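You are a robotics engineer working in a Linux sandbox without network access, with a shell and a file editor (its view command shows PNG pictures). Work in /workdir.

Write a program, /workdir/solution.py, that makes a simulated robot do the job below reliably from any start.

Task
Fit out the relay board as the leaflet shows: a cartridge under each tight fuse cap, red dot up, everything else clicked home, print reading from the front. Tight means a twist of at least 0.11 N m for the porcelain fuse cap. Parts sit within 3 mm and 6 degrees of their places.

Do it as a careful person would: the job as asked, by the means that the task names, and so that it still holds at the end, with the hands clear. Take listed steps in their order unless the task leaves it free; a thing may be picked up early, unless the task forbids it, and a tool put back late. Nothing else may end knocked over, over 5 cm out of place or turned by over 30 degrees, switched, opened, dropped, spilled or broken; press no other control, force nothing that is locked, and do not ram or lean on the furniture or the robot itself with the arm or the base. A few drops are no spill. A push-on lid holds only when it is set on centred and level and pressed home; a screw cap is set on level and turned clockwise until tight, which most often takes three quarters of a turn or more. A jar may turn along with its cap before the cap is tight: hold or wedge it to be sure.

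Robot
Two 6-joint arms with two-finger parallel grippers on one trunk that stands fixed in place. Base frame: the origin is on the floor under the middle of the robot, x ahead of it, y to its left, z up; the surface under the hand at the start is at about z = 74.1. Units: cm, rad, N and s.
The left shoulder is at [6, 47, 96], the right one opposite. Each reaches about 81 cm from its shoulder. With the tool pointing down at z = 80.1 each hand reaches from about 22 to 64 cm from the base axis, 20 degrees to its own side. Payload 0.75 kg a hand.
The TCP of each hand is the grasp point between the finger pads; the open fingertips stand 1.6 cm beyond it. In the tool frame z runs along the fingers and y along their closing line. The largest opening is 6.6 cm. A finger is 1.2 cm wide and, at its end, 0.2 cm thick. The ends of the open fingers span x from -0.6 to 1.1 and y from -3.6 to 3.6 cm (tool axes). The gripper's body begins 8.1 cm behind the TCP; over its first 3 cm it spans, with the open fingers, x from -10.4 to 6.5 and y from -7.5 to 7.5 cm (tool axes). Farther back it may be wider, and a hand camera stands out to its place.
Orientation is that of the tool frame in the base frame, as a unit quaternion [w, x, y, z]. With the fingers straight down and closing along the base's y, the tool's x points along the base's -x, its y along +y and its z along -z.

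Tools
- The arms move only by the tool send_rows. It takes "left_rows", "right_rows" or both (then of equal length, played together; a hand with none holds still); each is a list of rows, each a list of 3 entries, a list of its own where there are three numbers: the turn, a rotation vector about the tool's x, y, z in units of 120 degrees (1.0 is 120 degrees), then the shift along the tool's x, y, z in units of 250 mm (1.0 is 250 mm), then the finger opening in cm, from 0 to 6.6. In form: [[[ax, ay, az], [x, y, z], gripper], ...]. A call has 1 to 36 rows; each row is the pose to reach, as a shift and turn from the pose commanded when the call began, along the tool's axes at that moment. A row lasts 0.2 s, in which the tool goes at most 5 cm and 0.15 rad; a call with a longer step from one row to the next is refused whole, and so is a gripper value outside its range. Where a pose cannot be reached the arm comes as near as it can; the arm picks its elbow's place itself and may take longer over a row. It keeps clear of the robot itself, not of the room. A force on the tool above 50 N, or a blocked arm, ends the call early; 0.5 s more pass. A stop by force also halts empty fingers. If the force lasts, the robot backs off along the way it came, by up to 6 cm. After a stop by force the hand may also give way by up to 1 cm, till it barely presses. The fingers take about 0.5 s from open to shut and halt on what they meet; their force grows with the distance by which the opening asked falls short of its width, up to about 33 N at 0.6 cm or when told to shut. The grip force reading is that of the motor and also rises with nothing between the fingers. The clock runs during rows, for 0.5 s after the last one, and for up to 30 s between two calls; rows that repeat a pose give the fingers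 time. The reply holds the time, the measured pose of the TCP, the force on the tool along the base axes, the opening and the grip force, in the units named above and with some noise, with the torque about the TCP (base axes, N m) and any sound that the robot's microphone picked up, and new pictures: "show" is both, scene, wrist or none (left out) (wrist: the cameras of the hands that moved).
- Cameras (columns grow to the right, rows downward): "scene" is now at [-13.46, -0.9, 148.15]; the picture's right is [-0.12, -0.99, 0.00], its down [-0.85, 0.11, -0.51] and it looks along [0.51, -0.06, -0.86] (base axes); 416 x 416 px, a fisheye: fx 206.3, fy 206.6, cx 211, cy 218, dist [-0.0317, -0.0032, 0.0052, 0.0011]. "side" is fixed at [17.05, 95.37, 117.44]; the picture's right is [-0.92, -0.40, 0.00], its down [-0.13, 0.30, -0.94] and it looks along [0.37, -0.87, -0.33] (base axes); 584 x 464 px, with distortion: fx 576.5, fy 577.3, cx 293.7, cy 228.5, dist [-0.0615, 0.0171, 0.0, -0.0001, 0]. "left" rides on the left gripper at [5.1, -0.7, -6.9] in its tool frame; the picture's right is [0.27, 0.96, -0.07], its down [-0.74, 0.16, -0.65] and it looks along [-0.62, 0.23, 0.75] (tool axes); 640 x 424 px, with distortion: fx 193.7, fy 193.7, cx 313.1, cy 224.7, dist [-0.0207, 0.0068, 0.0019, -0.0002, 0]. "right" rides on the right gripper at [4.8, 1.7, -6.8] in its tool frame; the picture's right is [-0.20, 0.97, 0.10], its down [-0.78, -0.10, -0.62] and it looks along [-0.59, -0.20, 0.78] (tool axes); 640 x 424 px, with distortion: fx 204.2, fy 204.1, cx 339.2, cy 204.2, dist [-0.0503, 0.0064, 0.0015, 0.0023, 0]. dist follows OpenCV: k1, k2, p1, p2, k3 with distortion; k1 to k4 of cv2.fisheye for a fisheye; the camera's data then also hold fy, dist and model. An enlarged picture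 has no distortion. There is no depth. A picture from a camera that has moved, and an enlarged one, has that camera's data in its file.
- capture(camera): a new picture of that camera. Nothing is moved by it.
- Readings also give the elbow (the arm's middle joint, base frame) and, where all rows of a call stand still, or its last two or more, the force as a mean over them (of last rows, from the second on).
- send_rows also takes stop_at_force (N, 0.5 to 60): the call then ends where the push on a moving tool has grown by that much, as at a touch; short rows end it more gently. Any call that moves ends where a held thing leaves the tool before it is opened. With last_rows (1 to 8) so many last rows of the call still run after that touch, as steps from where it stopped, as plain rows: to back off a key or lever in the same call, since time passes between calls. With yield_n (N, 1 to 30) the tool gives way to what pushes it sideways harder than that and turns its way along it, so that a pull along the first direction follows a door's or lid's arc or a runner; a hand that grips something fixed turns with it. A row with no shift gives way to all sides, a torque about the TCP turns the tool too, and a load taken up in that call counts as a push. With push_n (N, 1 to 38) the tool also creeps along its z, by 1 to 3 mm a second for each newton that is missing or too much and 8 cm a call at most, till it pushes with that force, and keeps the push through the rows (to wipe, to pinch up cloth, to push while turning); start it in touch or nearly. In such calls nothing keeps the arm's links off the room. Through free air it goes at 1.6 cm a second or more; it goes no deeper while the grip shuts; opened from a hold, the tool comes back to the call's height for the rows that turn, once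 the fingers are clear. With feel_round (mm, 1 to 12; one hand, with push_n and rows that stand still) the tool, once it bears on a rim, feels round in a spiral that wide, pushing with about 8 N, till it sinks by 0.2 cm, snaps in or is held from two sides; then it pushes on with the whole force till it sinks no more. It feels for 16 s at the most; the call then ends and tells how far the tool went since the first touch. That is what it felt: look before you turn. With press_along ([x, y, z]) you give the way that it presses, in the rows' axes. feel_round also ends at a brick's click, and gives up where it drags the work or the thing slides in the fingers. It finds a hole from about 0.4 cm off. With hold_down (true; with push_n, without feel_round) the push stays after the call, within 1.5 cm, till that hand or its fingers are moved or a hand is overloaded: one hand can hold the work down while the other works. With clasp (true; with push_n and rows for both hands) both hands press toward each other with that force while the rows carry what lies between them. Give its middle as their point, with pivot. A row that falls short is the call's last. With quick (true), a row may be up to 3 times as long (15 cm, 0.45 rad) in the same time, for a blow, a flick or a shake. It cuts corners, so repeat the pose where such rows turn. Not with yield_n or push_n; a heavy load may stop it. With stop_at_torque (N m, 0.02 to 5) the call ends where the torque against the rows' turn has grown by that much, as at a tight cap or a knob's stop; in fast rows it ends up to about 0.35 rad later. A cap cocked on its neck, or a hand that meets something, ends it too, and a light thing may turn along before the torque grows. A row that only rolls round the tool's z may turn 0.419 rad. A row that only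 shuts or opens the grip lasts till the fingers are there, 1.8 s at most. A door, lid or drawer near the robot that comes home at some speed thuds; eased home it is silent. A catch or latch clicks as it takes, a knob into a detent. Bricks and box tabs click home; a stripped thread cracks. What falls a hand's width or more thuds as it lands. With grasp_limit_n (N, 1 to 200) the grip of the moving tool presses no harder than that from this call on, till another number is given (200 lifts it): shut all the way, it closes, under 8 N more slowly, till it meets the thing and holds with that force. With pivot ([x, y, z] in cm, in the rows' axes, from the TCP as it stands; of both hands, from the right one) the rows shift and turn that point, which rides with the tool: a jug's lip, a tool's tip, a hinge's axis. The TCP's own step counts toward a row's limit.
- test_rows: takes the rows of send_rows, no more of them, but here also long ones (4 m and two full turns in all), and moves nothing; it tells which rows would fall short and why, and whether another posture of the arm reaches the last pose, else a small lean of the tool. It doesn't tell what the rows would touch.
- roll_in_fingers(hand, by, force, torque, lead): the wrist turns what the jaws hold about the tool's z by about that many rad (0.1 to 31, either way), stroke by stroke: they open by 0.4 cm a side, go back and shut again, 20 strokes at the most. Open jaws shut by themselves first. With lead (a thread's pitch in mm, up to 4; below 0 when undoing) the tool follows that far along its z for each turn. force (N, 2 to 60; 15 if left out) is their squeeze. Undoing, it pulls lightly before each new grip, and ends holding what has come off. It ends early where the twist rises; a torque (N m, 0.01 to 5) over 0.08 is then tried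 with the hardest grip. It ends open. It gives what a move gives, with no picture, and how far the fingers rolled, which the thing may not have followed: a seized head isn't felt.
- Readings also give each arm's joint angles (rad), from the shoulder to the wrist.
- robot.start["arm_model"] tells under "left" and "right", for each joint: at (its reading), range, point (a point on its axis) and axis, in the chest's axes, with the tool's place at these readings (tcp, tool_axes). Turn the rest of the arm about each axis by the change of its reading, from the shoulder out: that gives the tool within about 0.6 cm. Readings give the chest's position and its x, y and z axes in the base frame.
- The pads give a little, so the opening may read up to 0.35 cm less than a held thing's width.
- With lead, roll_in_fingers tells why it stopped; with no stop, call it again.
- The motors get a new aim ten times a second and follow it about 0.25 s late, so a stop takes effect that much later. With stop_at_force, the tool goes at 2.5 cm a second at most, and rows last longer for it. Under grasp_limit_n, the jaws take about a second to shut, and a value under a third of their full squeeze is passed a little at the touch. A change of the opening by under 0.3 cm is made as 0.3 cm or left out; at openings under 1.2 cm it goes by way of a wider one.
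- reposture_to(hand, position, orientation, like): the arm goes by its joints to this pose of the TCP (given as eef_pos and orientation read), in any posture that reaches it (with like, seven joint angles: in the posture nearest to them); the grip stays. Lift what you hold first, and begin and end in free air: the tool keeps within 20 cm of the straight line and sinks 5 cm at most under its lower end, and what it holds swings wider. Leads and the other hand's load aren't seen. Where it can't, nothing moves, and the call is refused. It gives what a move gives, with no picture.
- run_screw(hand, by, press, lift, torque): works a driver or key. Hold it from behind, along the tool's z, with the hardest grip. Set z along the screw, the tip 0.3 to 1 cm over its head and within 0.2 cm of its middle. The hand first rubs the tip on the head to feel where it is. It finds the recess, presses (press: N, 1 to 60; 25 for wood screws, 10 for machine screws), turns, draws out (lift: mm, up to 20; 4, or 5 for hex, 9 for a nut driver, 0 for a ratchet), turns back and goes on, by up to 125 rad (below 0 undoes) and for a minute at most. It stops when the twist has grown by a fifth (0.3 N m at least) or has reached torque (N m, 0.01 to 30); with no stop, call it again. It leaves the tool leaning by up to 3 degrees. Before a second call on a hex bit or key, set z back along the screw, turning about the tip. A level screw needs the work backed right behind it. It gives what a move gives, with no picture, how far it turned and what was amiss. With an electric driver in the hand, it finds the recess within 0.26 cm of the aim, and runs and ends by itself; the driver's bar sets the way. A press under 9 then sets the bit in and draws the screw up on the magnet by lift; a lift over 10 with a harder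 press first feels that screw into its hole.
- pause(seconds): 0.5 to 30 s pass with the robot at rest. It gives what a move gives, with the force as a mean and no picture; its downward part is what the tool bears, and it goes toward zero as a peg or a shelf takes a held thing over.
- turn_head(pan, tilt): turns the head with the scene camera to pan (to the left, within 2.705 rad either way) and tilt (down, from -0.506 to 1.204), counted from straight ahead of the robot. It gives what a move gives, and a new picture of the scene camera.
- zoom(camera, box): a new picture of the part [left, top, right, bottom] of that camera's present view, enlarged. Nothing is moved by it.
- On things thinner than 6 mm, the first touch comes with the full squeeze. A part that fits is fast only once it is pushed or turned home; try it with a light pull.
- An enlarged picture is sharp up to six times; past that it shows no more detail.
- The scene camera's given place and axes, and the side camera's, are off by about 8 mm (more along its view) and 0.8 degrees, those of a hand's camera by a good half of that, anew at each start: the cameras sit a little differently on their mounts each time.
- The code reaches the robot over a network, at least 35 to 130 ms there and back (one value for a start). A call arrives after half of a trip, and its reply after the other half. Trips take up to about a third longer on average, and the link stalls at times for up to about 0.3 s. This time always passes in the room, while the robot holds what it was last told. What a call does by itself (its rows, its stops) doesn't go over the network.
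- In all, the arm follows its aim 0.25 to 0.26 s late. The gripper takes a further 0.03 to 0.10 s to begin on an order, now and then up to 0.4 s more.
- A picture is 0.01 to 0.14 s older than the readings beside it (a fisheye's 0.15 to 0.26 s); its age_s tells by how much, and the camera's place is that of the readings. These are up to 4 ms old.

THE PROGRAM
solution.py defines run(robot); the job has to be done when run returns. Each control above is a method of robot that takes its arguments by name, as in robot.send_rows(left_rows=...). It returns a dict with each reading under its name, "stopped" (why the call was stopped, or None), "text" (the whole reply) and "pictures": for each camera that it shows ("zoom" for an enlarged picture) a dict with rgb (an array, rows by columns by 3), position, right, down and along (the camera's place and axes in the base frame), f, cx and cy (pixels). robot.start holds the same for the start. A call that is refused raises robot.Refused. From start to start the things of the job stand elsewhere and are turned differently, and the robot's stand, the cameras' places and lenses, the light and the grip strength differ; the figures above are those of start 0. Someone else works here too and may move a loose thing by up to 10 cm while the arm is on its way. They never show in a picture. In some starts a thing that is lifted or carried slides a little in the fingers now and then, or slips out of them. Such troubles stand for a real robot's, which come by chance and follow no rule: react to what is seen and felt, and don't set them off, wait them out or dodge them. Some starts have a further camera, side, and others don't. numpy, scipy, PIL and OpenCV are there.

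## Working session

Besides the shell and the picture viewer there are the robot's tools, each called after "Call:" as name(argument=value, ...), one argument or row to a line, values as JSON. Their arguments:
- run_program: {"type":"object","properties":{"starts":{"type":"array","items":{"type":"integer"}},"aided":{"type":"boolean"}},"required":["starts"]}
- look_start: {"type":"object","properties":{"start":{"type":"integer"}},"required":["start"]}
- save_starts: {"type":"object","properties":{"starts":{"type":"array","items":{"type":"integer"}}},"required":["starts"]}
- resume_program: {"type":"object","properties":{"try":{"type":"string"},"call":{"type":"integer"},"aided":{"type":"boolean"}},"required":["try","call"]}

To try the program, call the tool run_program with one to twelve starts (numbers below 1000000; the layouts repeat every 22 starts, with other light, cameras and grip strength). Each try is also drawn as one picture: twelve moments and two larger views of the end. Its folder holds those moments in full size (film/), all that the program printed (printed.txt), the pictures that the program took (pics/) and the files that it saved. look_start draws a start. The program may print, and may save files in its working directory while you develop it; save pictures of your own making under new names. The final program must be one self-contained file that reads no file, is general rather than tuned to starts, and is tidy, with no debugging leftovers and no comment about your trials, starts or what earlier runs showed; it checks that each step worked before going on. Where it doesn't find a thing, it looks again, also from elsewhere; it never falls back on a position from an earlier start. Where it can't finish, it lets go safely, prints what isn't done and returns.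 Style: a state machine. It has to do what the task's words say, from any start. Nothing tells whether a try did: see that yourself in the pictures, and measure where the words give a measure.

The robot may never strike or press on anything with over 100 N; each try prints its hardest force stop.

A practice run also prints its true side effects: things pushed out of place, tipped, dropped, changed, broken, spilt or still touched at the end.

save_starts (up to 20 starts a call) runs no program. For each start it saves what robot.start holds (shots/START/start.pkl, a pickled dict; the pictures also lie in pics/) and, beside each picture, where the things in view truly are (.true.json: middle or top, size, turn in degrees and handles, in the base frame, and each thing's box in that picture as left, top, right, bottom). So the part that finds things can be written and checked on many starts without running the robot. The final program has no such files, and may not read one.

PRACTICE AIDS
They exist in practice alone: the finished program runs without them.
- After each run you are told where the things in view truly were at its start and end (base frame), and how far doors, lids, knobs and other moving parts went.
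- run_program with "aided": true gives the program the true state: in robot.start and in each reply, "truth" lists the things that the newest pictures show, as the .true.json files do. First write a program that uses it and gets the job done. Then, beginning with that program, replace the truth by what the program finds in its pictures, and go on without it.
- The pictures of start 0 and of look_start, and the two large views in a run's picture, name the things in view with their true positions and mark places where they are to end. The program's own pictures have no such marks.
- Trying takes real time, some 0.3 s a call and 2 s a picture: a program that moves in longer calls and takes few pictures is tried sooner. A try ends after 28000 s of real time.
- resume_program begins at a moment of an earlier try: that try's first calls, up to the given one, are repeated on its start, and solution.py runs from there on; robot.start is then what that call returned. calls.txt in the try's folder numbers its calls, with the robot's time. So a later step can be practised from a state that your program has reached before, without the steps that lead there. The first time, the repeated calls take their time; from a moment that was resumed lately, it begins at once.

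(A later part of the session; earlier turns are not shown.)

```bash
cd /workdir && cat src/d_vision.py src/e_arm.py
```

```text
# --------------------------------------------------------------------------- pictures

NEAR = 1.5
OPPONENT = np.array([[1 / 3, 1 / 3, 1 / 3], [1, -1, 0], [0.5, 0.5, -1]], np.float32)


class View:
    """A picture without distortion, and the pose of the camera that took it."""

    def __init__(self, rgb, focal, centre, camera):
        self.rgb, self.focal, self.centre, self.camera = rgb.astype(np.float32), focal, np.array(centre), camera
        self.size = np.array(rgb.shape[1::-1])

    @classmethod
    def of(cls, picture):
        centre = picture["cx"] - 0.5, picture["cy"] - 0.5
        return cls(np.asarray(picture["rgb"]), picture["f"], centre, camera_pose(picture))

    def project(self, points):
        return points[..., :2] / np.maximum(points[..., 2:], 1e-3) * self.focal + self.centre

    def pixels(self, points):
        return self.project(apply(inv(self.camera), points))

    def rays(self, pixels):
        flat = (np.asarray(pixels) - self.centre) / self.focal
        return np.concatenate([flat, np.ones_like(flat[..., :1])], -1)

    def onto(self, pixels, point, normal=(0, 0, 1)):
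        """Where the rays of these pixels meet a plane."""
        rays = self.rays(pixels) @ self.camera[:3, :3].T
        return self.camera[:3, 3] + rays * ((point - self.camera[:3, 3]) @ normal / (rays @ normal))[..., None]

    def towards(self, point, density, radius):
        """The picture of a camera turned to a point: `density` pixels a cm, `radius` cm around the point."""
        along = point - self.camera[:3, 3]
        right = unit(np.cross(self.camera[:3, 1], along))
        camera = self.camera.copy()
        camera[:3, :3] = np.stack([right, np.cross(unit(along), right), unit(along)], 1)
        half, focal = int(radius * density), density * norm(along)
        grid = np.stack(np.meshgrid(*[np.arange(-half, half + 1) / focal] * 2, 1.0), -1)[:, :, 0]
        smooth = cv2.GaussianBlur(self.rgb, (0, 0), np.clip(0.4 * self.focal / focal, 0.1, 4))
        return View(sample(smooth, self.pixels(apply(camera, grid))), focal, (half, half), camera)

    def inside(self, pixels, margin=0):
        return ((pixels >= margin) & (pixels <= self.size - 1 - margin)).all(-1)

    def reduced(self, factor):
        width, height = self.size // factor
        rgb = cv2.resize(self.rgb[:height * factor, :width * factor], (width, height), interpolation=cv2.INTER_AREA)
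        return View(rgb, self.focal / factor, (self.centre + 0.5) / factor - 0.5, self.camera)

    def mat_colour(self):
        pixels = self.rgb[::4, ::4].reshape(-1, 3)
        green = pixels[(pixels[:, 1] > 1.2 * pixels[:, 0]) & (pixels[:, 1] > 0.9 * pixels[:, 2]) & (pixels[:, 1] > 60)]
        return np.median(green, 0) if len(green) > 0.05 * len(pixels) else np.array(MAT, np.float32)


def camera_pose(picture):
    axes = np.stack([picture["right"], picture["down"], picture["along"]], 1)
    return pose(picture["position"], Rotation.from_matrix(axes).as_rotvec())


def sample(image, pixels):
    return cv2.remap(image, pixels.astype(np.float32), None, cv2.INTER_LINEAR, borderMode=cv2.BORDER_REPLICATE)


def clip_near(polygon):
    """The part of a polygon that lies in front of the camera."""
    kept = []
    for a, b in zip(polygon, np.roll(polygon, -1, 0)):
        if a[2] >= NEAR:
            kept.append(a)
        if (a[2] >= NEAR) != (b[2] >= NEAR):
            kept.append(a + (b - a) * (NEAR - a[2]) / (b[2] - a[2]))
    return np.array(kept)


class Drawing:
    """What a view should show of some shapes: colour, nearness (1 / depth) and the owner of each pixel."""

    def __init__(self, view, things):
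        width, height = view.size
        self.nearness = np.zeros((height, width), np.float32)
        faces = np.zeros((height, width), np.int32)
        palette, owners = [view.mat_colour[None]], [-1]
        across = ((np.arange(width) - view.centre[0]) / view.focal).astype(np.float32)
        down = ((np.arange(height) - view.centre[1]) / view.focal).astype(np.float32)[:, None]
        for owner, (shape, place) in enumerate(things):
            place = inv(view.camera) @ place
            points = apply(place, shape.points)
            normals = shape.normals @ place[:3, :3].T
            offsets = (normals * points[shape.anchors]).sum(1)
            pixels = view.project(points)
            low = np.minimum.reduceat(np.c_[pixels, points[:, 2]][shape.corners], shape.starts)
            high = np.maximum.reduceat(np.c_[pixels, points[:, 2]][shape.corners], shape.starts)
            shown = ((offsets < -1e-3) & (high[:, 2] > NEAR) & (high[:, :2] > 0).all(1)
                     & (low[:, :2] < view.size - 1).all(1))
            boxes = np.c_[np.clip(low[:, :2], 0, view.size), np.clip(high[:, :2] + 2, 0, view.size)].astype(int)
            for index in np.flatnonzero(shown):
                face = shape.faces[index]
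                outline = pixels[face] if low[index, 2] >= NEAR else view.project(clip_near(points[face]))
                x0, y0, x1, y1 = boxes[index].tolist()
                cover = np.zeros((y1 - y0, x1 - x0), np.uint8)
                cv2.fillConvexPoly(cover, ((outline - (x0, y0)) * 16).astype(np.int32), 1, shift=4)
                a, b, c = (normals[index] / offsets[index]).tolist()
                nearness = np.minimum(a * across[x0:x1] + (b * down[y0:y1] + c), 1 / max(float(low[index, 2]), NEAR))
                front = (nearness > self.nearness[y0:y1, x0:x1]) & cover.view(bool)
                np.copyto(self.nearness[y0:y1, x0:x1], nearness, where=front)
                faces[y0:y1, x0:x1][front] = len(owners) + index
            light = 0.58 + 0.42 * np.clip(normals @ view.camera[2, :3], -0.4, 1)
            palette.append(shape.colours * light[:, None])
            owners += [owner] * len(shape.faces)
        self.rgb = np.concatenate(palette).astype(np.float32)[faces]
        self.owner = np.array(owners)[faces]


# --------------------------------------------------------------------------- fitting shapes to pictures

class Clues:
    """Points of a shape, a direction in the picture for each, and where along it the picture may show them."""

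    def __init__(self, view, points, normals, found):
        self.view, self.points, self.normals, self.found = view, points, normals, found

    def misses(self, place):
        """Pixels from each point to its nearest candidate."""
        gaps = self.found - (self.view.pixels(apply(place, self.points)) * self.normals).sum(1)[:, None]
        return gaps[np.arange(len(gaps)), np.abs(gaps).argmin(1)]

    def slopes(self, place):
        """How the points move along their directions with a small change of the pose."""
        place = inv(self.view.camera) @ place
        seen = apply(place, self.points)
        pull = np.c_[self.normals, -(self.normals * seen[:, :2]).sum(1) / seen[:, 2]] * (self.view.focal / seen[:, 2:])
        pull = pull @ place[:3, :3]
        return np.c_[pull, np.cross(self.points, pull)]


class Outline:
    """Points on the visible edges of a shape, with the change of colour expected across each."""

    def __init__(self, view, shape, place, others=(), step=5.0):
        drawing = Drawing(view, [(shape, place), *others])
        place = inv(view.camera) @ place
        points = apply(place, shape.points)
        facing = ((shape.normals @ place[:3, :3].T) * points[shape.anchors]).sum(1) < 0
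        left, right = facing[shape.sides].T
        edges = np.flatnonzero((left != right) | (left & shape.marked))
        ends = points[shape.edges[edges]]
        length = norm(ends[:, 1] - ends[:, 0], axis=1) * view.focal / np.maximum(ends[:, :, 2].mean(1), 5.0)
        length = np.minimum(length, norm(np.diff(view.project(ends), axis=1)[:, 0], axis=1))
        total = np.r_[0, np.cumsum(length)]
        marks = np.arange(step / 2, total[-1], step)
        which = np.searchsorted(total, marks, side="right") - 1
        share = ((marks - total[which]) / length[which])[:, None]
        start, along = ends[which, 0], ends[which, 1] - ends[which, 0]
        spots = start + share * along
        pixels = view.project(spots)
        normals = unit(view.project(spots + 1e-3 * along) - pixels)[:, ::-1] * [1, -1]
        keep = np.flatnonzero(view.inside(pixels, 5) & (spots[:, 2] > NEAR))

        def beside(image, distance):
            column, row = np.rint(pixels[keep] + distance * normals[keep]).astype(int).T
            return image[row, column]

        nearness = 1 / spots[keep, 2] * (1 + 1.5 / view.focal)
        unhidden = np.minimum.reduce([beside(drawing.nearness, d) for d in (-1.2, 0, 1.2)]) <= nearness
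        foreign = cv2.dilate(np.where(drawing.owner > 0, drawing.nearness, 0), np.ones((7, 7)))
        contrast = (beside(drawing.rgb, 1.8) - beside(drawing.rgb, -1.8)) @ OPPONENT.T
        usable = unhidden & (beside(foreign, 0) < nearness) & (norm(contrast, axis=1) > 18)
        keep = keep[usable]
        self.view, self.contrast = view, contrast[usable]
        self.points, self.normals = apply(inv(place), spots[keep]), normals[keep]
        self.edge, self.share = edges[which[keep]], share[keep]

    def search(self, place, reach):
        """The three likeliest edges of the picture within `reach` pixels of each point."""
        if not len(self.points):
            return Clues(self.view, self.points, self.normals, np.zeros((0, 3)))
        pixels = self.view.pixels(apply(place, self.points))
        steps = np.arange(-reach - 2, reach + 3)
        lines = pixels[:, None] + steps[:, None] * self.normals[:, None]
        sideways = self.normals[:, None, ::-1] * [1, -1]
        profile = sum(sample(self.view.rgb, lines + k * sideways) for k in (-1.2, 0, 1.2)) @ OPPONENT.T / 3
        change = profile[:, 2:] - profile[:, :-2]
        strength = norm(change, axis=2)
        likeness = (unit(change) * unit(self.contrast)[:, None]).sum(2)[:, 1:-1]
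        before, here, after = strength[:, :-2], strength[:, 1:-1], strength[:, 2:]
        least = np.maximum(7, 0.12 * norm(self.contrast, axis=1))[:, None]
        merit = here * likeness * ((here >= before) & (here > after) & (here > least) & (likeness > 0.3))
        offset = steps[2:-2] + 0.5 * (after - before) / np.maximum(2 * here - before - after, 1e-3)
        best = np.argsort(-merit, axis=1)[:, :3]
        merit, offset = np.take_along_axis(merit, best, 1), np.take_along_axis(offset, best, 1)
        offset[merit <= 0.4 * merit[:, :1]] = 1e4
        return Clues(self.view, self.points, self.normals, offset + (pixels * self.normals).sum(1)[:, None])


def adjust(clues, place, guess, doubt, widths):
    """Robust least squares for a pose, held to `guess` by the covariance `doubt`."""
    belief = inv(doubt)
    for width in widths:
        misses = np.concatenate([c.misses(place) for c in clues])
        slopes = np.concatenate([c.slopes(place) for c in clues])
        weights = np.maximum(1 - (misses / (2.5 * width)) ** 2, 0) ** 2 / (2 * width) ** 2
        weighted = slopes.T * weights
        step = np.linalg.solve(weighted @ slopes + belief, weighted @ misses - belief @ to_vector(inv(guess) @ place))
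        place = place @ from_vector(step)
    return place


def match_patches(view, shape, place, guess, doubt, others, half, reach):
    """Brings a large shape near its pose by finding patches of its drawing in the picture."""
    drawing = Drawing(view, [(shape, place), *others])
    drawn, real = (cv2.GaussianBlur(image @ OPPONENT.T, (0, 0), 0.8) for image in (drawing.rgb, view.rgb))
    real = cv2.copyMakeBorder(real, *[reach] * 4, cv2.BORDER_REPLICATE)
    points, found = [], []
    for x, y in itertools.product(*(range(half, side - half, half) for side in view.size)):
        window = np.s_[y - half:y + half + 1, x - half:x + half + 1]
        if drawing.owner[y, x] or (drawing.owner[window] > 0).mean() > 0.25 or norm(drawn[window].std((0, 1))) < 18:
            continue
        area = real[y - half:y + half + 2 * reach + 1, x - half:x + half + 2 * reach + 1]
        _, score, _, at = cv2.minMaxLoc(cv2.matchTemplate(area, drawn[window], cv2.TM_CCOEFF_NORMED))
        if score > 0.5:
            points.append(view.rays((x, y)) / drawing.nearness[y, x])
            found.append((x + at[0] - reach, y + at[1] - reach))
    if len(points) < 6:
        return place
    clues = Clues(view, np.repeat(apply(inv(place) @ view.camera, points), 2, 0), np.tile(np.eye(2), (len(points), 1)),
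                  np.reshape(found, (-1, 1)))
    return adjust([clues], place, guess, doubt, np.geomspace(reach, 1.0, 12))


def likeness_map(view, shape, place, ignore=None):
    """How well the shape's drawing matches the picture when it is moved off the middle to each pixel."""
    extent = np.abs(view.pixels(apply(place, shape.points)) - view.centre).max(0)
    half = np.minimum(extent.astype(int) + 3, view.size // 2 - 1)
    size = 2 * half + 1
    fine = View(np.broadcast_to(view.mat_colour, (2 * size[1], 2 * size[0], 3)), 2 * view.focal, 2 * half + 0.5,
                view.camera)
    drawing = Drawing(fine, [(shape, place)])
    drawn = cv2.GaussianBlur(cv2.resize(drawing.rgb, size, interpolation=cv2.INTER_AREA), (0, 0), 0.6) @ OPPONENT.T
    body = cv2.resize((drawing.owner == 0).astype(np.float32), size, interpolation=cv2.INTER_AREA)
    weight = cv2.dilate(body, np.ones((5, 5)))
    weight /= weight.sum()
    drawn -= (drawn * weight[..., None]).sum((0, 1))
    valid = np.ones(view.rgb.shape[:2], np.float32) if ignore is None else 1 - ignore.astype(np.float32)
    real = (view.rgb - view.mat_colour) @ OPPONENT.T * valid[..., None]

    def mean(image, template=1.0):
        return cv2.filter2D(image, -1, weight * template, borderType=cv2.BORDER_CONSTANT)

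    seen = np.maximum(mean(valid), 1e-3)
    shared, real_spread, drawn_spread = 0, mean((real ** 2).sum(2)), mean(valid, (drawn ** 2).sum(2))
    for real_part, drawn_part in zip(cv2.split(real), cv2.split(drawn)):
        real_mean, drawn_mean = mean(real_part), mean(valid, drawn_part)
        shared += mean(real_part, drawn_part) - real_mean * drawn_mean / seen
        real_spread -= real_mean ** 2 / seen
        drawn_spread -= drawn_mean ** 2 / seen
    product = np.maximum(real_spread, 0.3 * drawn_spread) * drawn_spread
    return shared / np.sqrt(np.maximum(product, 1.0)) * np.minimum(seen / 0.6, 1)


def locate(view, shape, place, reach, yaws, others=(), density=8.0, most=1):
    """Searches `reach` cm around a pose, in its own x-y plane: (score, pose) of the best matches."""
    middle = apply(place, shape.middle)
    near = view.towards(middle, density, reach + shape.radius + 0.5)
    grid = np.stack(np.meshgrid(*map(np.arange, near.size)), -1)
    ignore = ~view.inside(view.pixels(apply(near.camera, near.rays(grid))))
    if len(others):
        ignore |= Drawing(near, others).nearness > density / near.focal
    maps = np.array([likeness_map(near, shape, place @ turn(z=yaw), ignore) for yaw in yaws])
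    moves = near.onto(grid, middle, place[:3, 2]) - middle
    scores = np.where(norm(moves, axis=2) <= reach, maps.max(0), -1)
    matches = []
    for _ in range(most):
        at = np.unravel_index(scores.argmax(), scores.shape)
        matches.append((float(scores[at]), shift(*moves[at]) @ place @ turn(z=yaws[maps[:, at[0], at[1]].argmax()])))
        scores[norm(moves - moves[at], axis=2) < 2.0] = -1
    return matches


def fit_edges(views, shape, place, guess, doubt, others=(), reaches=(10, 4)):
    """Fits a shape's edges to pictures from one viewpoint: its pose and the share of its edges that show."""
    for reach in reaches:
        outlines = [Outline(view, shape, place, others) for view in views]
        for near in (reach, max(reach // 2, 2)):
            clues = [outline.search(place, near) for outline in outlines]
            place = adjust(clues, place, guess, doubt, np.geomspace(near / 2, max(near / 6, 0.5), 5))
    misses = np.concatenate([c.misses(place) for c in clues])
    return place, (np.abs(misses) < 1.0).sum() / max(len(misses), 30)


# --------------------------------------------------------------------------- an arm

SHOULDER = np.array([6.0, 47.0, 96.0])
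UPPER_ARM, UPPER_ARM_BEND, FOREARM, HAND = 30.585, 0.1959, 30.0, 19.97
STRETCH = 59.9
JOINT_AXES = (2, 1, 1, 2, 1, 2)
LINKS = [shift(), shift(UPPER_ARM * np.sin(UPPER_ARM_BEND), 0, UPPER_ARM * np.cos(UPPER_ARM_BEND)),
         shift(), shift(z=FOREARM), shift(), shift(z=HAND)]
JOINT_RANGE = np.array([[-1.7, -1.3, 0.2, -2.1, 0.3, -2.9], [1.7, 1.17, 2.9, 2.1, 2.1, 2.9]])
STIFFNESS = np.array([270.0, 270.0, 200.0, 110.0, 130.0, 20.0])  # N m a radian
# Friction leaves each joint this far from its aim, after it has turned up (first row) or down its scale.
PLAY = np.array([[-0.2, 0.05, -0.25, -0.2, -0.25, -0.3], [0.2, 1.15, 1.15, 0.2, 0.4, 0.3]]) * DEG
PLAY_WITH_REACH = np.outer([0.3, 1.2], [0, 1, 0, 0, 0, 0]) * DEG
OPEN = 6.6


class Setback(Exception):
    """A step did not work."""


def between(start, goal, share):
    """The pose part of the way from one pose to another."""
    return start @ from_vector(share * to_vector(inv(start) @ goal))


def rows_between(start, goal):
    """How many rows of the longest kind the way between two poses takes."""
    step = to_vector(inv(start) @ goal)
    return max(norm(step[:3]) / 4.5, norm(step[3:]) / 0.135)


def zoom_box(picture, middle, half_height):
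    """A box of the picture's own proportions, moved to lie inside it."""
    size = np.array(np.shape(picture["rgb"])[1::-1])
    half = size * np.clip(half_height / size[1], 1 / 12, 0.499)
    middle = np.clip(middle, half, size - half)
    return np.r_[middle - half, middle + half].tolist()


class Arm:
    """One arm. Its `joints` are the motors' readings; `offsets`, `lean` and `eye` turn them into true poses."""

    def __init__(self, robot, name):
        self.robot, self.name, self.side = robot, name, 1 if name == "left" else -1
        self.shoulder = SHOULDER * [1, self.side, 1]
        self.lens = robot.start["pictures"][name]
        self.offsets, self.lean, self.trim = np.zeros(6), np.eye(4), np.zeros((2, 6))
        self.opening, self.sounds = OPEN, ""
        self.read(robot.start)
        self.eye = self.told_eye = inv(self.tool) @ camera_pose(self.lens)
        self.lose_aim()

    def chain(self, angles):
        """The tool's pose at these angles, and a point on each joint's axis and its direction."""
        place, points, axes = pose(self.shoulder), [], []
        for angle, axis, link in zip(angles, JOINT_AXES, LINKS):
            points.append(place[:3, 3])
            axes.append(place[:3, axis])
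            place = place @ pose(turn=np.eye(3)[axis] * angle) @ link
        return place, np.array(points), np.array(axes)

    def forward(self, joints):
        return self.lean @ self.chain(joints + self.offsets)[0]

    def wrist(self, tool):
        """Where the wrist is, from the shoulder."""
        return apply(inv(self.lean) @ tool, (0, 0, -HAND)) - self.shoulder

    def backward(self, tool):
        """The joints for a pose of the tool, or None if it is out of reach."""
        x, y, z = self.wrist(tool)
        distance = norm((x, y, z))
        if not 15 < distance < STRETCH:
            return None
        bend = np.arccos((distance ** 2 - UPPER_ARM ** 2 - FOREARM ** 2) / (2 * UPPER_ARM * FOREARM))
        upper = np.arctan2(np.hypot(x, y), z) - np.arctan2(FOREARM * np.sin(bend), UPPER_ARM + FOREARM * np.cos(bend))
        wrist = turn(y=-upper - bend) @ turn(z=-np.arctan2(y, x)) @ inv(self.lean) @ tool
        joints = np.array([np.arctan2(y, x), upper - UPPER_ARM_BEND, bend + UPPER_ARM_BEND,
                           np.arctan2(wrist[1, 2], wrist[0, 2]), lean_of(wrist),
                           np.arctan2(wrist[2, 1], -wrist[2, 0])]) - self.offsets
        return joints if ((joints > JOINT_RANGE[0]) & (joints < JOINT_RANGE[1])).all() else None

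    def within_reach(self, tool, spare=0.02):
        """The pose, drawn towards the shoulder as far as the arm needs."""
        wrist = self.wrist(tool)
        return shift(*unit(wrist) * min(STRETCH - spare - norm(wrist), 0)) @ tool

    def jacobian(self, point):
        _, points, axes = self.chain(self.joints + self.offsets)
        return np.c_[np.cross(axes, point - points), axes].T

    def play(self, joints):
        return PLAY + PLAY_WITH_REACH * np.sin(joints[1] + UPPER_ARM_BEND) + self.trim

    @property
    def tool(self):
        return self.forward(self.joints)

    def read(self, reply):
        self.angles = list(reply[self.name + "_joint angles"])
        self.joints = np.delete(self.angles, 2) * np.where(np.equal(JOINT_AXES, 2), -self.side, 1)
        rounding = reply[self.name + "_eef_pos"] - self.chain(self.joints)[0][:3, 3]
        self.joints += np.linalg.pinv(self.jacobian(self.tool[:3, 3])[:3], 0.2) @ rounding
        self.width = reply[self.name + "_grip_width"]
        self.force = np.array(reply.get(self.name + "_mean force", reply[self.name + "_wrist_force"]))
        self.torque = np.array(reply[self.name + "_torque"])

    def lose_aim(self):
        self.aim, self.aim_known = self.joints.copy(), False

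    def find_aim(self):
        """Rows count from the commanded pose, which only this move in free air makes known."""
        aim = self.joints - self.play(self.joints).mean(0)
        place = self.chain(aim)[0]
        x, y, z, w = Rotation.from_matrix(place[:3, :3]).as_quat().tolist()
        self.read(self.robot.reposture_to(hand=self.name, position=place[:3, 3].tolist(), orientation=[w, x, y, z],
                                          like=self.angles))
        self.aim, self.aim_known = aim, True

    def send(self, aims, **options):
        """Commands these aims of the joints, one after the other."""
        steps = [self.aim]
        for aim in aims:
            count = int(rows_between(self.chain(steps[-1])[0], self.chain(aim)[0])) + 1
            steps += list(np.linspace(steps[-1], aim, count + 1)[1:])
        for batch in np.array_split(steps[1:], (len(steps) + 34) // 36):
            start = inv(self.chain(self.aim)[0])
            moves = [to_vector(start @ self.chain(aim)[0]) for aim in batch]
            rows = [[(move[3:] / (120 * DEG)).tolist(), (move[:3] / 25).tolist(), self.opening] for move in moves]
            reply = self.robot.send_rows(**{self.name + "_rows": rows}, **options)
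            self.read(reply)
            self.aim = batch[-1]
            self.sounds += reply["text"]
            if reply["stopped"]:
                self.lose_aim()
                raise Setback(reply["stopped"])

    def follow(self, path, speed=0.7, free=True):
        """Takes the joints along a path, aiming past it by their play; in free air that play is learnt."""
        path = np.array([self.joints, *path])
        tools = [self.forward(joints) for joints in path]
        marks = np.cumsum([0] + [rows_between(*pair) + 1e-6 for pair in zip(tools, tools[1:])])
        left = np.cumsum(np.minimum(0.04 * 2.0 ** np.minimum(np.arange(int(marks[-1] / speed) + 6), 6), speed))
        stations = marks[-1] - np.r_[left[left < marks[-1]][::-1], 0]
        points = np.stack([np.interp(stations, marks, column) for column in path.T], 1)
        aims, reached = [self.aim], self.joints
        for joints in points:
            rising, falling = joints > reached + 0.03 * DEG, joints < reached - 0.03 * DEG
            up, down = joints - self.play(joints)
            aims.append(np.where(rising, up, np.where(falling, down, aims[-1])))
            reached = np.where(rising | falling, joints, reached)
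        self.send(aims[1:])
        if free:
            pulled = np.abs(aims[-1] - [up, down]) < 0.04 * DEG
            lesson = np.clip(0.15 * (self.joints - reached), -0.05 * DEG, 0.05 * DEG)
            self.trim = np.clip(self.trim + pulled * lesson, -0.5 * DEG, 0.5 * DEG)

    def reach(self, tool):
        joints = self.backward(self.within_reach(tool))
        if joints is None:
            raise Setback("a pose is out of reach")
        return joints

    def line(self, start, goal):
        """Joints along the straight way between two poses."""
        shares = np.linspace(0, 1, int(3 * rows_between(start, goal)) + 2)[1:]
        return [self.reach(between(start, goal, share)) for share in shares]

    def move(self, goal, speed=0.3, free=True):
        self.follow(self.line(self.tool, goal), speed, free)

    def error(self, goal, tip):
        """The shift of a point of the tool, and the turn, that are still missing."""
        tool = self.tool
        return np.r_[apply(goal, tip) - apply(tool, tip), to_vector(goal @ inv(tool))[3:]]

    def settle(self, goal, tip, sideways=0.05, upwards=0.3, tries=9):
        """Works off what is left of the way. Shoulder and elbow stick and slip, so small steps go to the wrist."""
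        weights = 1 / np.r_[0.03, 0.03, 0.5, np.full(3, DEG)]
        ease = np.array([0.05, 0, 0, 1, 1, 1]) * DEG
        for _ in range(tries):
            error = self.error(goal, tip)
            if norm(error[:2]) > 0.4 or abs(error[2]) > upwards or norm(error[3:]) > 1.6 * DEG:
                self.move(goal)
            elif norm(error[:2]) > sideways:
                slopes = self.jacobian(apply(goal, tip)) * weights[:, None] * ease
                step = ease * np.linalg.solve(slopes.T @ slopes + np.eye(6), slopes.T @ (error * weights))
                self.follow([self.joints + step], free=False)
            else:
                break

    def grip(self, opening, **options):
        self.opening = float(np.clip(opening, 0, OPEN))
        self.send([self.aim] * 3, **options)

    def push(self, tool, tip, force):
        """Aims past a pose by as much as makes a point of the tool press down with this force."""
        torques = self.jacobian(apply(tool, tip))[2] * -force / 100
        joints = self.reach(tool)
        up, down = self.play(joints)
        aim = joints + torques / STIFFNESS - (up + down + (up - down) * np.tanh(2 * torques)) / 2
        self.send([*np.linspace(self.aim, aim, 4)[1:], aim, aim])

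    def look(self, point=None, radius=None):
        """The hand camera's picture: all of it, or `radius` cm around a point."""
        camera = self.tool @ self.eye
        middle, half = np.array([self.lens["cx"], self.lens["cy"]]), np.inf
        if point is not None:
            x, y, z = apply(inv(camera), point)
            density = self.lens["f"] / max(z, NEAR)
            middle, half = middle + np.array([x, y]) * density, radius * density
        view = View.of(self.robot.zoom(camera=self.name, box=zoom_box(self.lens, middle, half))["pictures"]["zoom"])
        view.camera = camera @ inv(self.chain(self.joints)[0] @ self.told_eye) @ view.camera
        return view

    def fingers(self):
        return fingers_shape(self.width), self.tool
```

```bash
cd /workdir && cat src/f_bench.py src/g_plan.py
```

```text
# --------------------------------------------------------------------------- the bench

@dataclasses.dataclass
class Hold:
    """A place for the pads on a part: their bearing in degrees, their distance, how far off its middle and how high."""
    yaw: float
    width: float
    along: float
    height: float
    cost: float = 0.0


@dataclasses.dataclass(eq=False)
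class Kind:
    """A kind of part. Heights are those of its foot over the board's plate."""
    name: str
    make: object
    seats: list
    entry: float  # where it meets its socket
    home: float  # where it ends
    holds: list
    sides: int = 1  # in how many turns about its axis it is the same
    fastening: str = "click"
    shape: Shape = None

    @property
    def is_slender(self):
        return self.shape.radius > 6

    def yaws(self, step):
        return np.arange(0, 360 / self.sides, step) * DEG


def by_faces(width, depth, *heights, along=(0,)):
    """Holds on opposite faces of a box, the best first."""
    return [Hold(yaw, depth if yaw % 180 == 0 else width, offset, height, 0.4 * rank)
            for rank, (offset, height) in enumerate(itertools.product(along, heights)) for yaw in (0, 90, 180, 270)]


def by_corners(width, depth, height):
    """Holds on opposite upright edges of a box, for a seat that no hand reaches squarely."""
    skew = np.arctan2(depth, width) / DEG
    return [Hold(yaw + side * skew, np.hypot(width, depth), 0, height, 1.0) for yaw in (90, 270) for side in (-1, 1)]


def kit():
    """The kinds of parts in the leaflet's order."""
    relay_holds = by_faces(2.09, 2.69, 3.1)
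    return [
        Kind("fuse cartridge", cartridge_shape, FUSE_SEATS[::-1], 3.6, 1.6, [Hold(0, 2.1, 0, 4.1)], 24, "none"),
        Kind("fuse cap", cap_shape, FUSE_SEATS[::-1], 6.8, 2.3, [Hold(0, 3.36, 0, 2.9)], 24, "thread"),
        Kind("contact block", contact_block_shape, [CONTACTOR_SEAT], 6.9, 6.2,
             by_faces(4.37, 4.5, 1.6, 2.3, 3.0) + by_corners(4.38, 1.93, 3.55)),
        Kind("timer", timer_shape, TIMER_SEATS, 2.1, 1.0, by_faces(3.96, 4.96, 4.9, 4.0)),
        Kind("blue relay", lambda: relay_shape(BLUE), RELAY_SEATS[::3], 1.9, 1.0, relay_holds),
        Kind("orange relay", lambda: relay_shape(ORANGE), RELAY_SEATS[1:3], 1.9, 1.0, relay_holds),
        Kind("duct cover", cover_shape, COVER_SEATS, 3.4, 1.95, by_faces(14.2, 3.09, 1.25, along=(0, -1.5, 1.5))[::4], 2),
        Kind("green terminal block", lambda: terminal_shape(4, GREEN), TERMINAL_SEATS[:1], 1.4, 0.4,
             by_faces(4.04, 1.78, 2.3)),
        Kind("orange terminal block", lambda: terminal_shape(3, ORANGE), TERMINAL_SEATS[1:], 1.4, 0.4,
             by_faces(3.04, 1.78, 2.3)),
    ]


@dataclasses.dataclass(eq=False)
class Part:
    kind: Kind
    place: np.ndarray
    seat: tuple = None

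    @property
    def thing(self):
        return self.kind.shape, self.place

    @property
    def middle(self):
        return apply(self.place, self.kind.shape.middle)


LIKELY, CERTAIN = 1.0, 1.22


def best_view(views, point):
    return min(views, key=lambda view: np.abs(view.pixels(point) / view.size - 0.5).max())


def recognise(view, kind, place, reach, others):
    """Looks for a standing part near a pose, at any turn: the score (up to 2) and pose of the best match."""
    shape = kind.shape
    density = min(view.focal / norm((place - view.camera)[:3, 3]), 45 / shape.radius)
    yaws = kind.yaws(7.5 if kind.is_slender else 15)
    matches = []
    for sector in np.array_split(yaws - yaws[len(yaws) // 2], 4 if kind.sides == 1 else 1):
        _, guess = locate(view, shape, place, reach, sector, others, 0.6 * density)[0]
        fit, share = fit_edges([view.towards(apply(guess, shape.middle), density, shape.radius + 1.5)], shape, guess,
                               guess, spread((0.5, 0.5, 0.01), (0.1, 0.1, 0.1 if kind.sides > 4 else 10)), others, (4, 2))
        matches.append((share + locate(view, shape, fit, 0.3, [0], others, density)[0][0], fit))
    return max(matches, key=lambda match: match[0])


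class Obstacles:
    """The table and some things' blocks."""

    def __init__(self, things, table):
        solids = np.concatenate([shape.solids for shape, _ in things])
        places = np.array([place @ pose(solid[:3]) for shape, place in things for solid in shape.solids])
        self.table, self.axes, self.middles = table, places[:, :3, :3], places[:, None, :3, 3]
        self.halves, self.radii = solids[:, None, 3:6], solids[:, None, 6]

    def distances(self, points, which=np.s_[:]):
        gaps = np.abs((points - self.middles[which]) @ self.axes[which]) - self.halves[which]
        x, y = gaps[..., 0] + self.radii[which], gaps[..., 1] + self.radii[which]
        return outside(outside(x, y) - self.radii[which], gaps[..., 2])

    def clearance(self, points, enough=3.0):
        """The least distance from any of the points to anything, up to `enough`."""
        middle = points.mean(0, keepdims=True)
        near = self.distances(middle)[:, 0] < norm(points - middle, axis=1).max() + enough
        return min(self.distances(points, near).min(initial=enough), points[:, 2].min() - self.table)


def outside(a, b):
    """The distance to a corner's region, from the distances to its two sides; below 0 inside it."""
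    return np.where((a > 0) & (b > 0), np.sqrt(a * a + b * b), np.maximum(a, b))


class Bench:
    """What is known of the board and the parts."""

    def __init__(self):
        self.kinds, self.parts, self.board_sightings, self.finger_sightings = kit(), [], [], []
        self.board = pose((51, 5, 75.3), (0, 0, -np.pi / 2))
        self.resize(1.0)

    def resize(self, scale):
        self.scale, self.board_shape = scale, board_shape().finish(scale)
        for kind in self.kinds:
            kind.shape = kind.make().finish(scale)

    @property
    def table(self):
        return self.board[2, 3] - PLATE_HEIGHT * self.scale

    def on_board(self, seat, height):
        return self.board @ shift(*np.r_[seat, height] * self.scale)

    def off_board(self, point):
        """How far a point lies outside the board's plate."""
        return (np.abs(apply(inv(self.board), point))[..., :2] - np.multiply(PLATE_SIZE, self.scale / 2)).max(-1)

    def things(self, without=None):
        return [part.thing for part in self.parts if part is not without]

    def scene(self, without=None):
        return [(self.board_shape, self.board), *self.things(without)]

    def find_board(self, view):
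        """Searches a wide picture of the bench for the board; says whether it is there."""
        outward = self.board[:3, 3] - view.camera[:3, 3]
        matches = [locate(view, self.board_shape, shift(*outward * farther) @ self.board, 18,
                          np.arange(-16, 17, 4) * DEG, density=2)[0] for farther in (-0.06, 0, 0.06)]
        guess, doubt = max(matches, key=lambda match: match[0])[1], spread(4, (1, 1, 5))
        place = match_patches(view, self.board_shape, guess, guess, doubt, (), 14, 12)
        place, share = fit_edges([view], self.board_shape, place, guess, doubt, reaches=(4, 2))
        if share < 0.4:
            return False
        outward = place[:3, 3] - view.camera[:3, 3]
        nearer = (self.board[2, 3] - view.camera[2, 3]) / outward[2]
        self.board = pose(view.camera[:3, 3] + nearer * outward, (0, 0, yaw_of(place)))
        self.resize(self.scale * nearer)
        return True

    def sight_fingers(self, arm):
        """Measures where a hand camera really sits, by the fingers that it shows."""
        view, (shape, tool) = arm.look(arm.tool[:3, 3], 5), arm.fingers()
        doubt = spread((0.4, 0.4, 0.7), 0.3, arm.eye)
        place, share = max((fit_edges([view], shape, shift(*view.camera[:3, 2] * farther) @ tool, tool, doubt,
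                                      reaches=(30, 20, 10, 4)) for farther in (-1, 0, 1)), key=lambda fit: fit[1])
        if share > 0.35:
            self.finger_sightings.append((arm, apply(inv(tool @ arm.eye) @ place, PAD)))
            arm.eye = shift(*(PAD - apply(inv(tool) @ place, PAD))) @ arm.eye
        return share > 0.35

    def sight_board(self, arm):
        """Measures the board with a hand camera, and with it the errors of that arm."""
        view, shape, place, others = arm.look(), self.board_shape, self.board, [arm.fingers()]
        doubt = spread(1.5, 4, inv(place) @ view.camera)
        for half, reach in ((14, 20), (10, 6)):
            place = match_patches(view.reduced(2), shape, place, self.board, doubt, others, half, reach)
        place, share = fit_edges([view], shape, place, self.board, doubt, others, (6, 3))
        if share > 0.45:
            seen = inv(arm.tool @ arm.eye) @ place
            seen[:3, 3] /= self.scale
            self.board_sightings.append((arm, arm.joints, seen))
            self.calibrate()
        return share > 0.45

    def calibrate(self):
        """Fits the board's pose and size, and each arm's joint offsets, camera mount and lean, to all sightings."""
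        arms = list(dict.fromkeys(arm for arm, _, _ in self.board_sightings))
        usual = np.r_[np.array([0.4, 0.4, 0.4, 3, 3, 3]) * DEG, 0.35, 0.35, 0.6, np.full(5, 0.4 * DEG)]
        former = np.r_[self.board[:3, 3], yaw_of(self.board), self.scale]

        def softened(miss):
            return miss / (1 + miss @ miss / 12) ** 0.25

        def misfit(values):
            self.board = pose(values[:3], (0, 0, values[3]))
            misses = [(values[:5] - former) / (2, 2, 0.7, 2 * DEG, 0.03)]
            for arm, errors in zip(arms, values[5:].reshape(len(arms), -1)):
                arm.offsets, arm.eye = errors[:6], arm.told_eye @ from_vector(errors[6:12])
                arm.lean = pose(arm.shoulder, (*errors[12:], 0)) @ pose(-arm.shoulder)
                misses.append(errors / usual)
            for arm, joints, seen in self.board_sightings:
                expected = inv(arm.forward(joints) @ arm.eye) @ self.board
                expected[:3, 3] /= values[4]
                misses.append(softened(to_vector(seen @ inv(expected)) / np.repeat([0.04, 0.12 * DEG], 3)))
            misses += [softened((apply(arm.eye, seen) - PAD) / 0.03) for arm, seen in self.finger_sightings]
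            return np.concatenate(misses)

        start = [np.r_[arm.offsets, to_vector(inv(arm.told_eye) @ arm.eye), to_vector(arm.lean)[3:5]] for arm in arms]
        values = least_squares(misfit, np.concatenate([former, *start]), x_scale="jac", max_nfev=12).x
        misfit(values)
        self.resize(values[4])

    def find_parts(self, views, kind, leads, hidden_by=()):
        """Searches the mat for standing parts of one kind that are not accounted for, following so many leads."""
        def is_free(place):
            core = apply(place, kind.shape.middle + (kind.shape.points - kind.shape.middle) * 0.5)
            return self.obstacles().clearance(core) > 0

        others, matches, places = [*self.things(), *hidden_by], [], []
        step, density = (12, 2.5) if kind.is_slender else (45, 4.5)
        for x, y in itertools.product(np.arange(27, 80, 14), np.arange(-33, 55, 14)):
            cell = pose((x, y, self.table))
            view = best_view(views, cell[:3, 3])
            if self.off_board(cell[:3, 3]) > -7 and view.inside(view.pixels(cell[:3, 3]), -60):
                matches += locate(view, kind.shape, cell, 10, kind.yaws(step), others, density, most=2 + leads // 5)
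        for _, place in sorted(matches, key=lambda match: -match[0]):
            if len(places) < leads and all(norm((place - other)[:3, 3]) > 2.5 for other in places) and is_free(place):
                places.append(place)
        found = [recognise(best_view(views, place[:3, 3]), kind, place, 2, others) for place in places]
        for score, place in sorted(found, key=lambda match: -match[0]):
            if score > CERTAIN and self.missing(kind) and is_free(place):
                self.parts.append(Part(kind, place))
        return found

    def review(self, views):
        """Forgets the loose parts that are no longer where they were."""
        for part in [part for part in self.parts if not part.seat]:
            score, part.place = recognise(best_view(views, part.middle), part.kind, part.place, 1.5, self.scene(part))
            if score < CERTAIN:
                self.parts.remove(part)

    def missing(self, kind):
        return len(kind.seats) - sum(part.kind is kind for part in self.parts)

    def obstacles(self, without=None):
        leaflet = (LEAFLET, self.board @ shift(y=17) @ turn(x=-20 * DEG))
        return Obstacles([leaflet, *self.scene(without)], self.table)

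    def anchor(self, views):
        """Corrects the given pose of pictures from one viewpoint by where they show the board."""
        central = best_view(views, self.board[:3, 3])
        doubt = spread(1.5, 1.2, inv(self.board) @ central.camera)
        place = match_patches(central.reduced(2), self.board_shape, self.board, self.board, doubt, self.things(), 14, 24)
        place = match_patches(central, self.board_shape, place, self.board, doubt, self.things(), 14, 8)
        place, _ = fit_edges(views, self.board_shape, place, self.board, doubt, self.things(), (4, 2))
        for view in views:
            view.camera = self.board @ inv(place) @ view.camera


# --------------------------------------------------------------------------- planning

def hand_pose(point, yaw, tilt=0):
    """The tool at a point, its fingers leaning by `tilt` degrees towards the bearing `yaw`."""
    return pose(point, (0, 0, yaw * DEG)) @ turn(y=np.pi - tilt * DEG)


def lattice(low, high, step):
    """Points all over the faces of a box."""
    ticks = [np.linspace(a, b, int((b - a) / step) + 2) for a, b in zip(low, high)]
    points = np.stack(np.meshgrid(*ticks), -1).reshape(-1, 3)
    return points[(np.isclose(points, low) | np.isclose(points, high)).any(1)]


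GRIPPER_BODY = np.concatenate([lattice((-3.5, -7.5, -14), (3.5, 7.5, -8.1), 2.6),
                               lattice((-10.4, -3, -14), (-5.5, 3, -8.1), 2.1),
                               lattice((-3.5, -3.5, -23), (3.5, 3.5, -18), 6)])
CAMERA_BODY = lattice((-1.1,) * 3, (1.1,) * 3, 2)
HOVER = 5.5
FINGER_ROOM = 0.4
STAGING_SPOTS = list(itertools.product((27, 32), range(-18, 19, 6)))


@functools.lru_cache(maxsize=None)
def finger_points(opening):
    points = []
    for z in np.r_[np.arange(1.6, -3.7, -0.75), -4.9, -5.9, -7.0]:
        back, front, _, outer = (np.interp(z, np.array(FINGER)[:, 0], column) for column in np.array(FINGER).T[1:])
        points += [(x, side * (opening / 2 + outer), z) for x in np.linspace(back, front, 4) for side in (-1, 1)]
    return np.array(points)


def body_points(arm):
    return np.r_[GRIPPER_BODY, CAMERA_BODY + arm.eye[:3, 3]]


@dataclasses.dataclass(eq=False)
class Grasp:
    arm: Arm
    pose: np.ndarray  # of the tool, in the part's axes
    width: float
    cost: float


@dataclasses.dataclass(eq=False)
class Move:
    """Taking a part to a goal. `spin` is the turn of its symmetry at which it is taken."""
    part: Part
    grasp: Grasp
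    spin: np.ndarray
    goal: np.ndarray
    cost: float
    purpose: str = "stage"


def grasps_of(kind, arms, scale, steepest):
    """All grasps on a kind of part. Those from which the camera sees the part's side cost least."""
    return [Grasp(arm, turn(z=hold.yaw * DEG) @ hand_pose((hold.along * scale, 0, hold.height * scale), 0, tilt) @ pose(-PAD),
                  hold.width * scale, hold.cost + ((tilt - 10) / (35 if tilt > 10 else 20)) ** 2 + max(hold.width - 4.5, 0))
            for arm, hold, tilt in itertools.product(arms, kind.holds, range(-steepest, steepest + 1, 5))]


def strain(arm, tool, opening, obstacles):
    """How awkward a pose of the hand is, by reach and by room; infinite where it cannot be taken."""
    joints, stretch = arm.backward(tool), norm(arm.wrist(tool))
    if joints is None or stretch > STRETCH - 0.5 or abs(tool[2, 1]) > 0.45:
        return np.inf
    margin = np.abs(joints - JOINT_RANGE).min()
    fingers = obstacles.clearance(apply(tool, finger_points(round(opening, 1))), 1.0)
    body = obstacles.clearance(apply(tool, body_points(arm)), 1.8) if fingers > 0.1 else 0
    if body < 0.3 or margin < 0.03:
        return np.inf
    return (np.maximum([(stretch - 55.5) / 2, (0.2 - margin) / 0.12, (0.9 - fingers) / 0.4, (1.8 - body) / 0.7], 0) ** 2).sum()


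def rate(grasp, kind, place, obstacles):
    """The strain of a grasp on a part at some pose, and the turn of the part's symmetry that it is least at."""
    spins = [turn(z=2 * np.pi * i / kind.sides) for i in range(kind.sides)]
    strains = [strain(grasp.arm, place @ spin @ grasp.pose, grasp.width + 2 * FINGER_ROOM, obstacles) for spin in spins]
    return min(strains), spins[np.argmin(strains)]


def stroke_range(grasp, place, obstacles):
    """The cost of screwing a cap with this grasp, and the turns about its axis that a stroke goes from and to."""
    yaws = np.arange(0, 360, 5) * DEG
    strains = [strain(grasp.arm, place @ turn(z=yaw) @ grasp.pose, grasp.width + 2 * FINGER_ROOM, obstacles)
               for yaw in yaws] * 2
    return min((max(strains[first:first + steps + 1]) + 60 / steps, yaws[first] + yaws[steps], yaws[first])
               for first in range(len(yaws)) for steps in range(4, 25))


def free_spots(kind, obstacles):
    """Poses in which a part can be set down in front of the board."""
    outline = lattice(kind.shape.low, kind.shape.high, 1.5)
    spots = [pose((x, y, obstacles.table), (0, 0, yaw)) for (x, y), yaw in itertools.product(STAGING_SPOTS, kind.yaws(30))]
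    return [spot for spot in spots if obstacles.clearance(apply(shift(z=1.5) @ spot, outline)) > 1.2]


def plan_drag(arms, part, obstacles):
    """Hooking the fingertips behind a far, flat part and drawing it within reach; None if that is no help."""
    arm = min(arms, key=lambda arm: norm(arm.shoulder - part.middle))
    inward, shape = (arm.shoulder - part.middle) * [1, 1, 0], part.kind.shape
    if norm(inward) < 55.5:
        return None
    outline = apply(shift(z=1.5) @ part.place, lattice(shape.low - (0, 0, 0.7), shape.high, 1.0))
    ways = [apply(turn(z=veer), unit(inward)) * (norm(inward) - 54) / np.cos(1.2 * veer)
            for veer in np.array([0, -12, 12, -24, 24]) * DEG]
    way = max(ways, key=lambda way: min(obstacles.clearance(outline + share * way, 0.7) for share in (0.25, 0.5, 0.75, 1)))
    moves = []
    for side, tilt in itertools.product((-1, 1), range(10, 51, 4)):
        behind = shape.high[1] + 0.35 + (shape.high[2] - 0.3) * np.tan((tilt + 11) * DEG)
        hook = Grasp(arm, hand_pose((0, side * behind, 0.3), 90 * side, tilt) @ shift(-FINGER[-1][2], 0, -FINGER[-1][0]),
                     4.0, (tilt / 20) ** 2)
        cost = sum(strain(arm, shift(*share * way) @ part.place @ hook.pose, hook.width, obstacles) for share in (0, 1))
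        moves.append(Move(part, hook, np.eye(4), shift(*way) @ part.place, 10 + hook.cost + cost, "drag"))
    return min((move for move in moves if np.isfinite(move.cost)), key=lambda move: move.cost, default=None)


def plan_move(bench, arms, part, seat):
    """The best next move of a part: to its seat, or to a spot from which it can be taken anew."""
    kind, obstacles = part.kind, bench.obstacles(part)
    grasps = grasps_of(kind, arms, bench.scale, 70)

    def best(options, place):
        """The cheapest of some rated grasps, with the strain at one more pose added."""
        rated = [(cost, grasp, spin, *rate(grasp, kind, place, obstacles)) for cost, grasp, spin in options]
        cost, grasp, spin, more, end = min(rated, key=lambda option: option[0] + option[3])
        return Move(part, grasp, spin, place @ end, cost + more)

    def ranked(ratings):
        options = [(grasp.cost + cost, grasp, spin) for grasp, (cost, spin) in zip(grasps, ratings)]
        return sorted(options, key=lambda option: option[0])

    home = bench.on_board(seat, kind.home)
    picks = [rate(grasp, kind, part.place, obstacles) for grasp in grasps]
    if kind.fastening == "thread":
        ends = [(cost, turn(z=first)) for cost, first, _ in (stroke_range(grasp, home, obstacles) for grasp in grasps)]
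    else:
        ends = [rate(grasp, kind, home, obstacles) for grasp in grasps]
    moves = [Move(part, grasp, pick[1], home @ end[1], grasp.cost + pick[0] / 2 + end[0], "fit")
             for grasp, pick, end in zip(grasps, picks, ends)]
    firsts, seconds = ranked(picks)[:16], ranked(ends)[:6]
    if kind.is_slender and firsts[0][0] > 4.5 and (drag := plan_drag(arms, part, obstacles)):
        return drag
    detour = 3.0
    if min(move.cost for move in moves) > detour + seconds[0][0] + firsts[0][0] / 2:
        for spot in free_spots(kind, obstacles):
            move = best(firsts, spot)
            move.cost = detour + move.cost / 2 + best(seconds, spot).cost
            moves.append(move)
    return min(moves, key=lambda move: move.cost)


def route(arm, goal, obstacles, load=np.zeros((0, 3))):
    """Joints that take the hand, and the points of its load, up, across and down to a pose."""
    points = np.r_[body_points(arm), finger_points(round(max(arm.width, arm.opening), 1)), load]
    routes = []
    for level in obstacles.table + np.arange(10, 30, 3):
        start, end = (arm.within_reach(shift(z=max(level - tool[2, 3], 0)) @ tool) for tool in (arm.tool, goal))
        up, down = arm.line(arm.tool, start), arm.line(end, goal)
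        across = np.linspace(up[-1], down[0], int(4 * rows_between(start, end)) + 2)
        room = min(obstacles.clearance(apply(arm.forward(joints), points)) for joints in across)
        routes.append((room, [*up, *across, *down]))
        if room > 2.0:
            break
    return max(routes, key=lambda option: option[0])[1]
```

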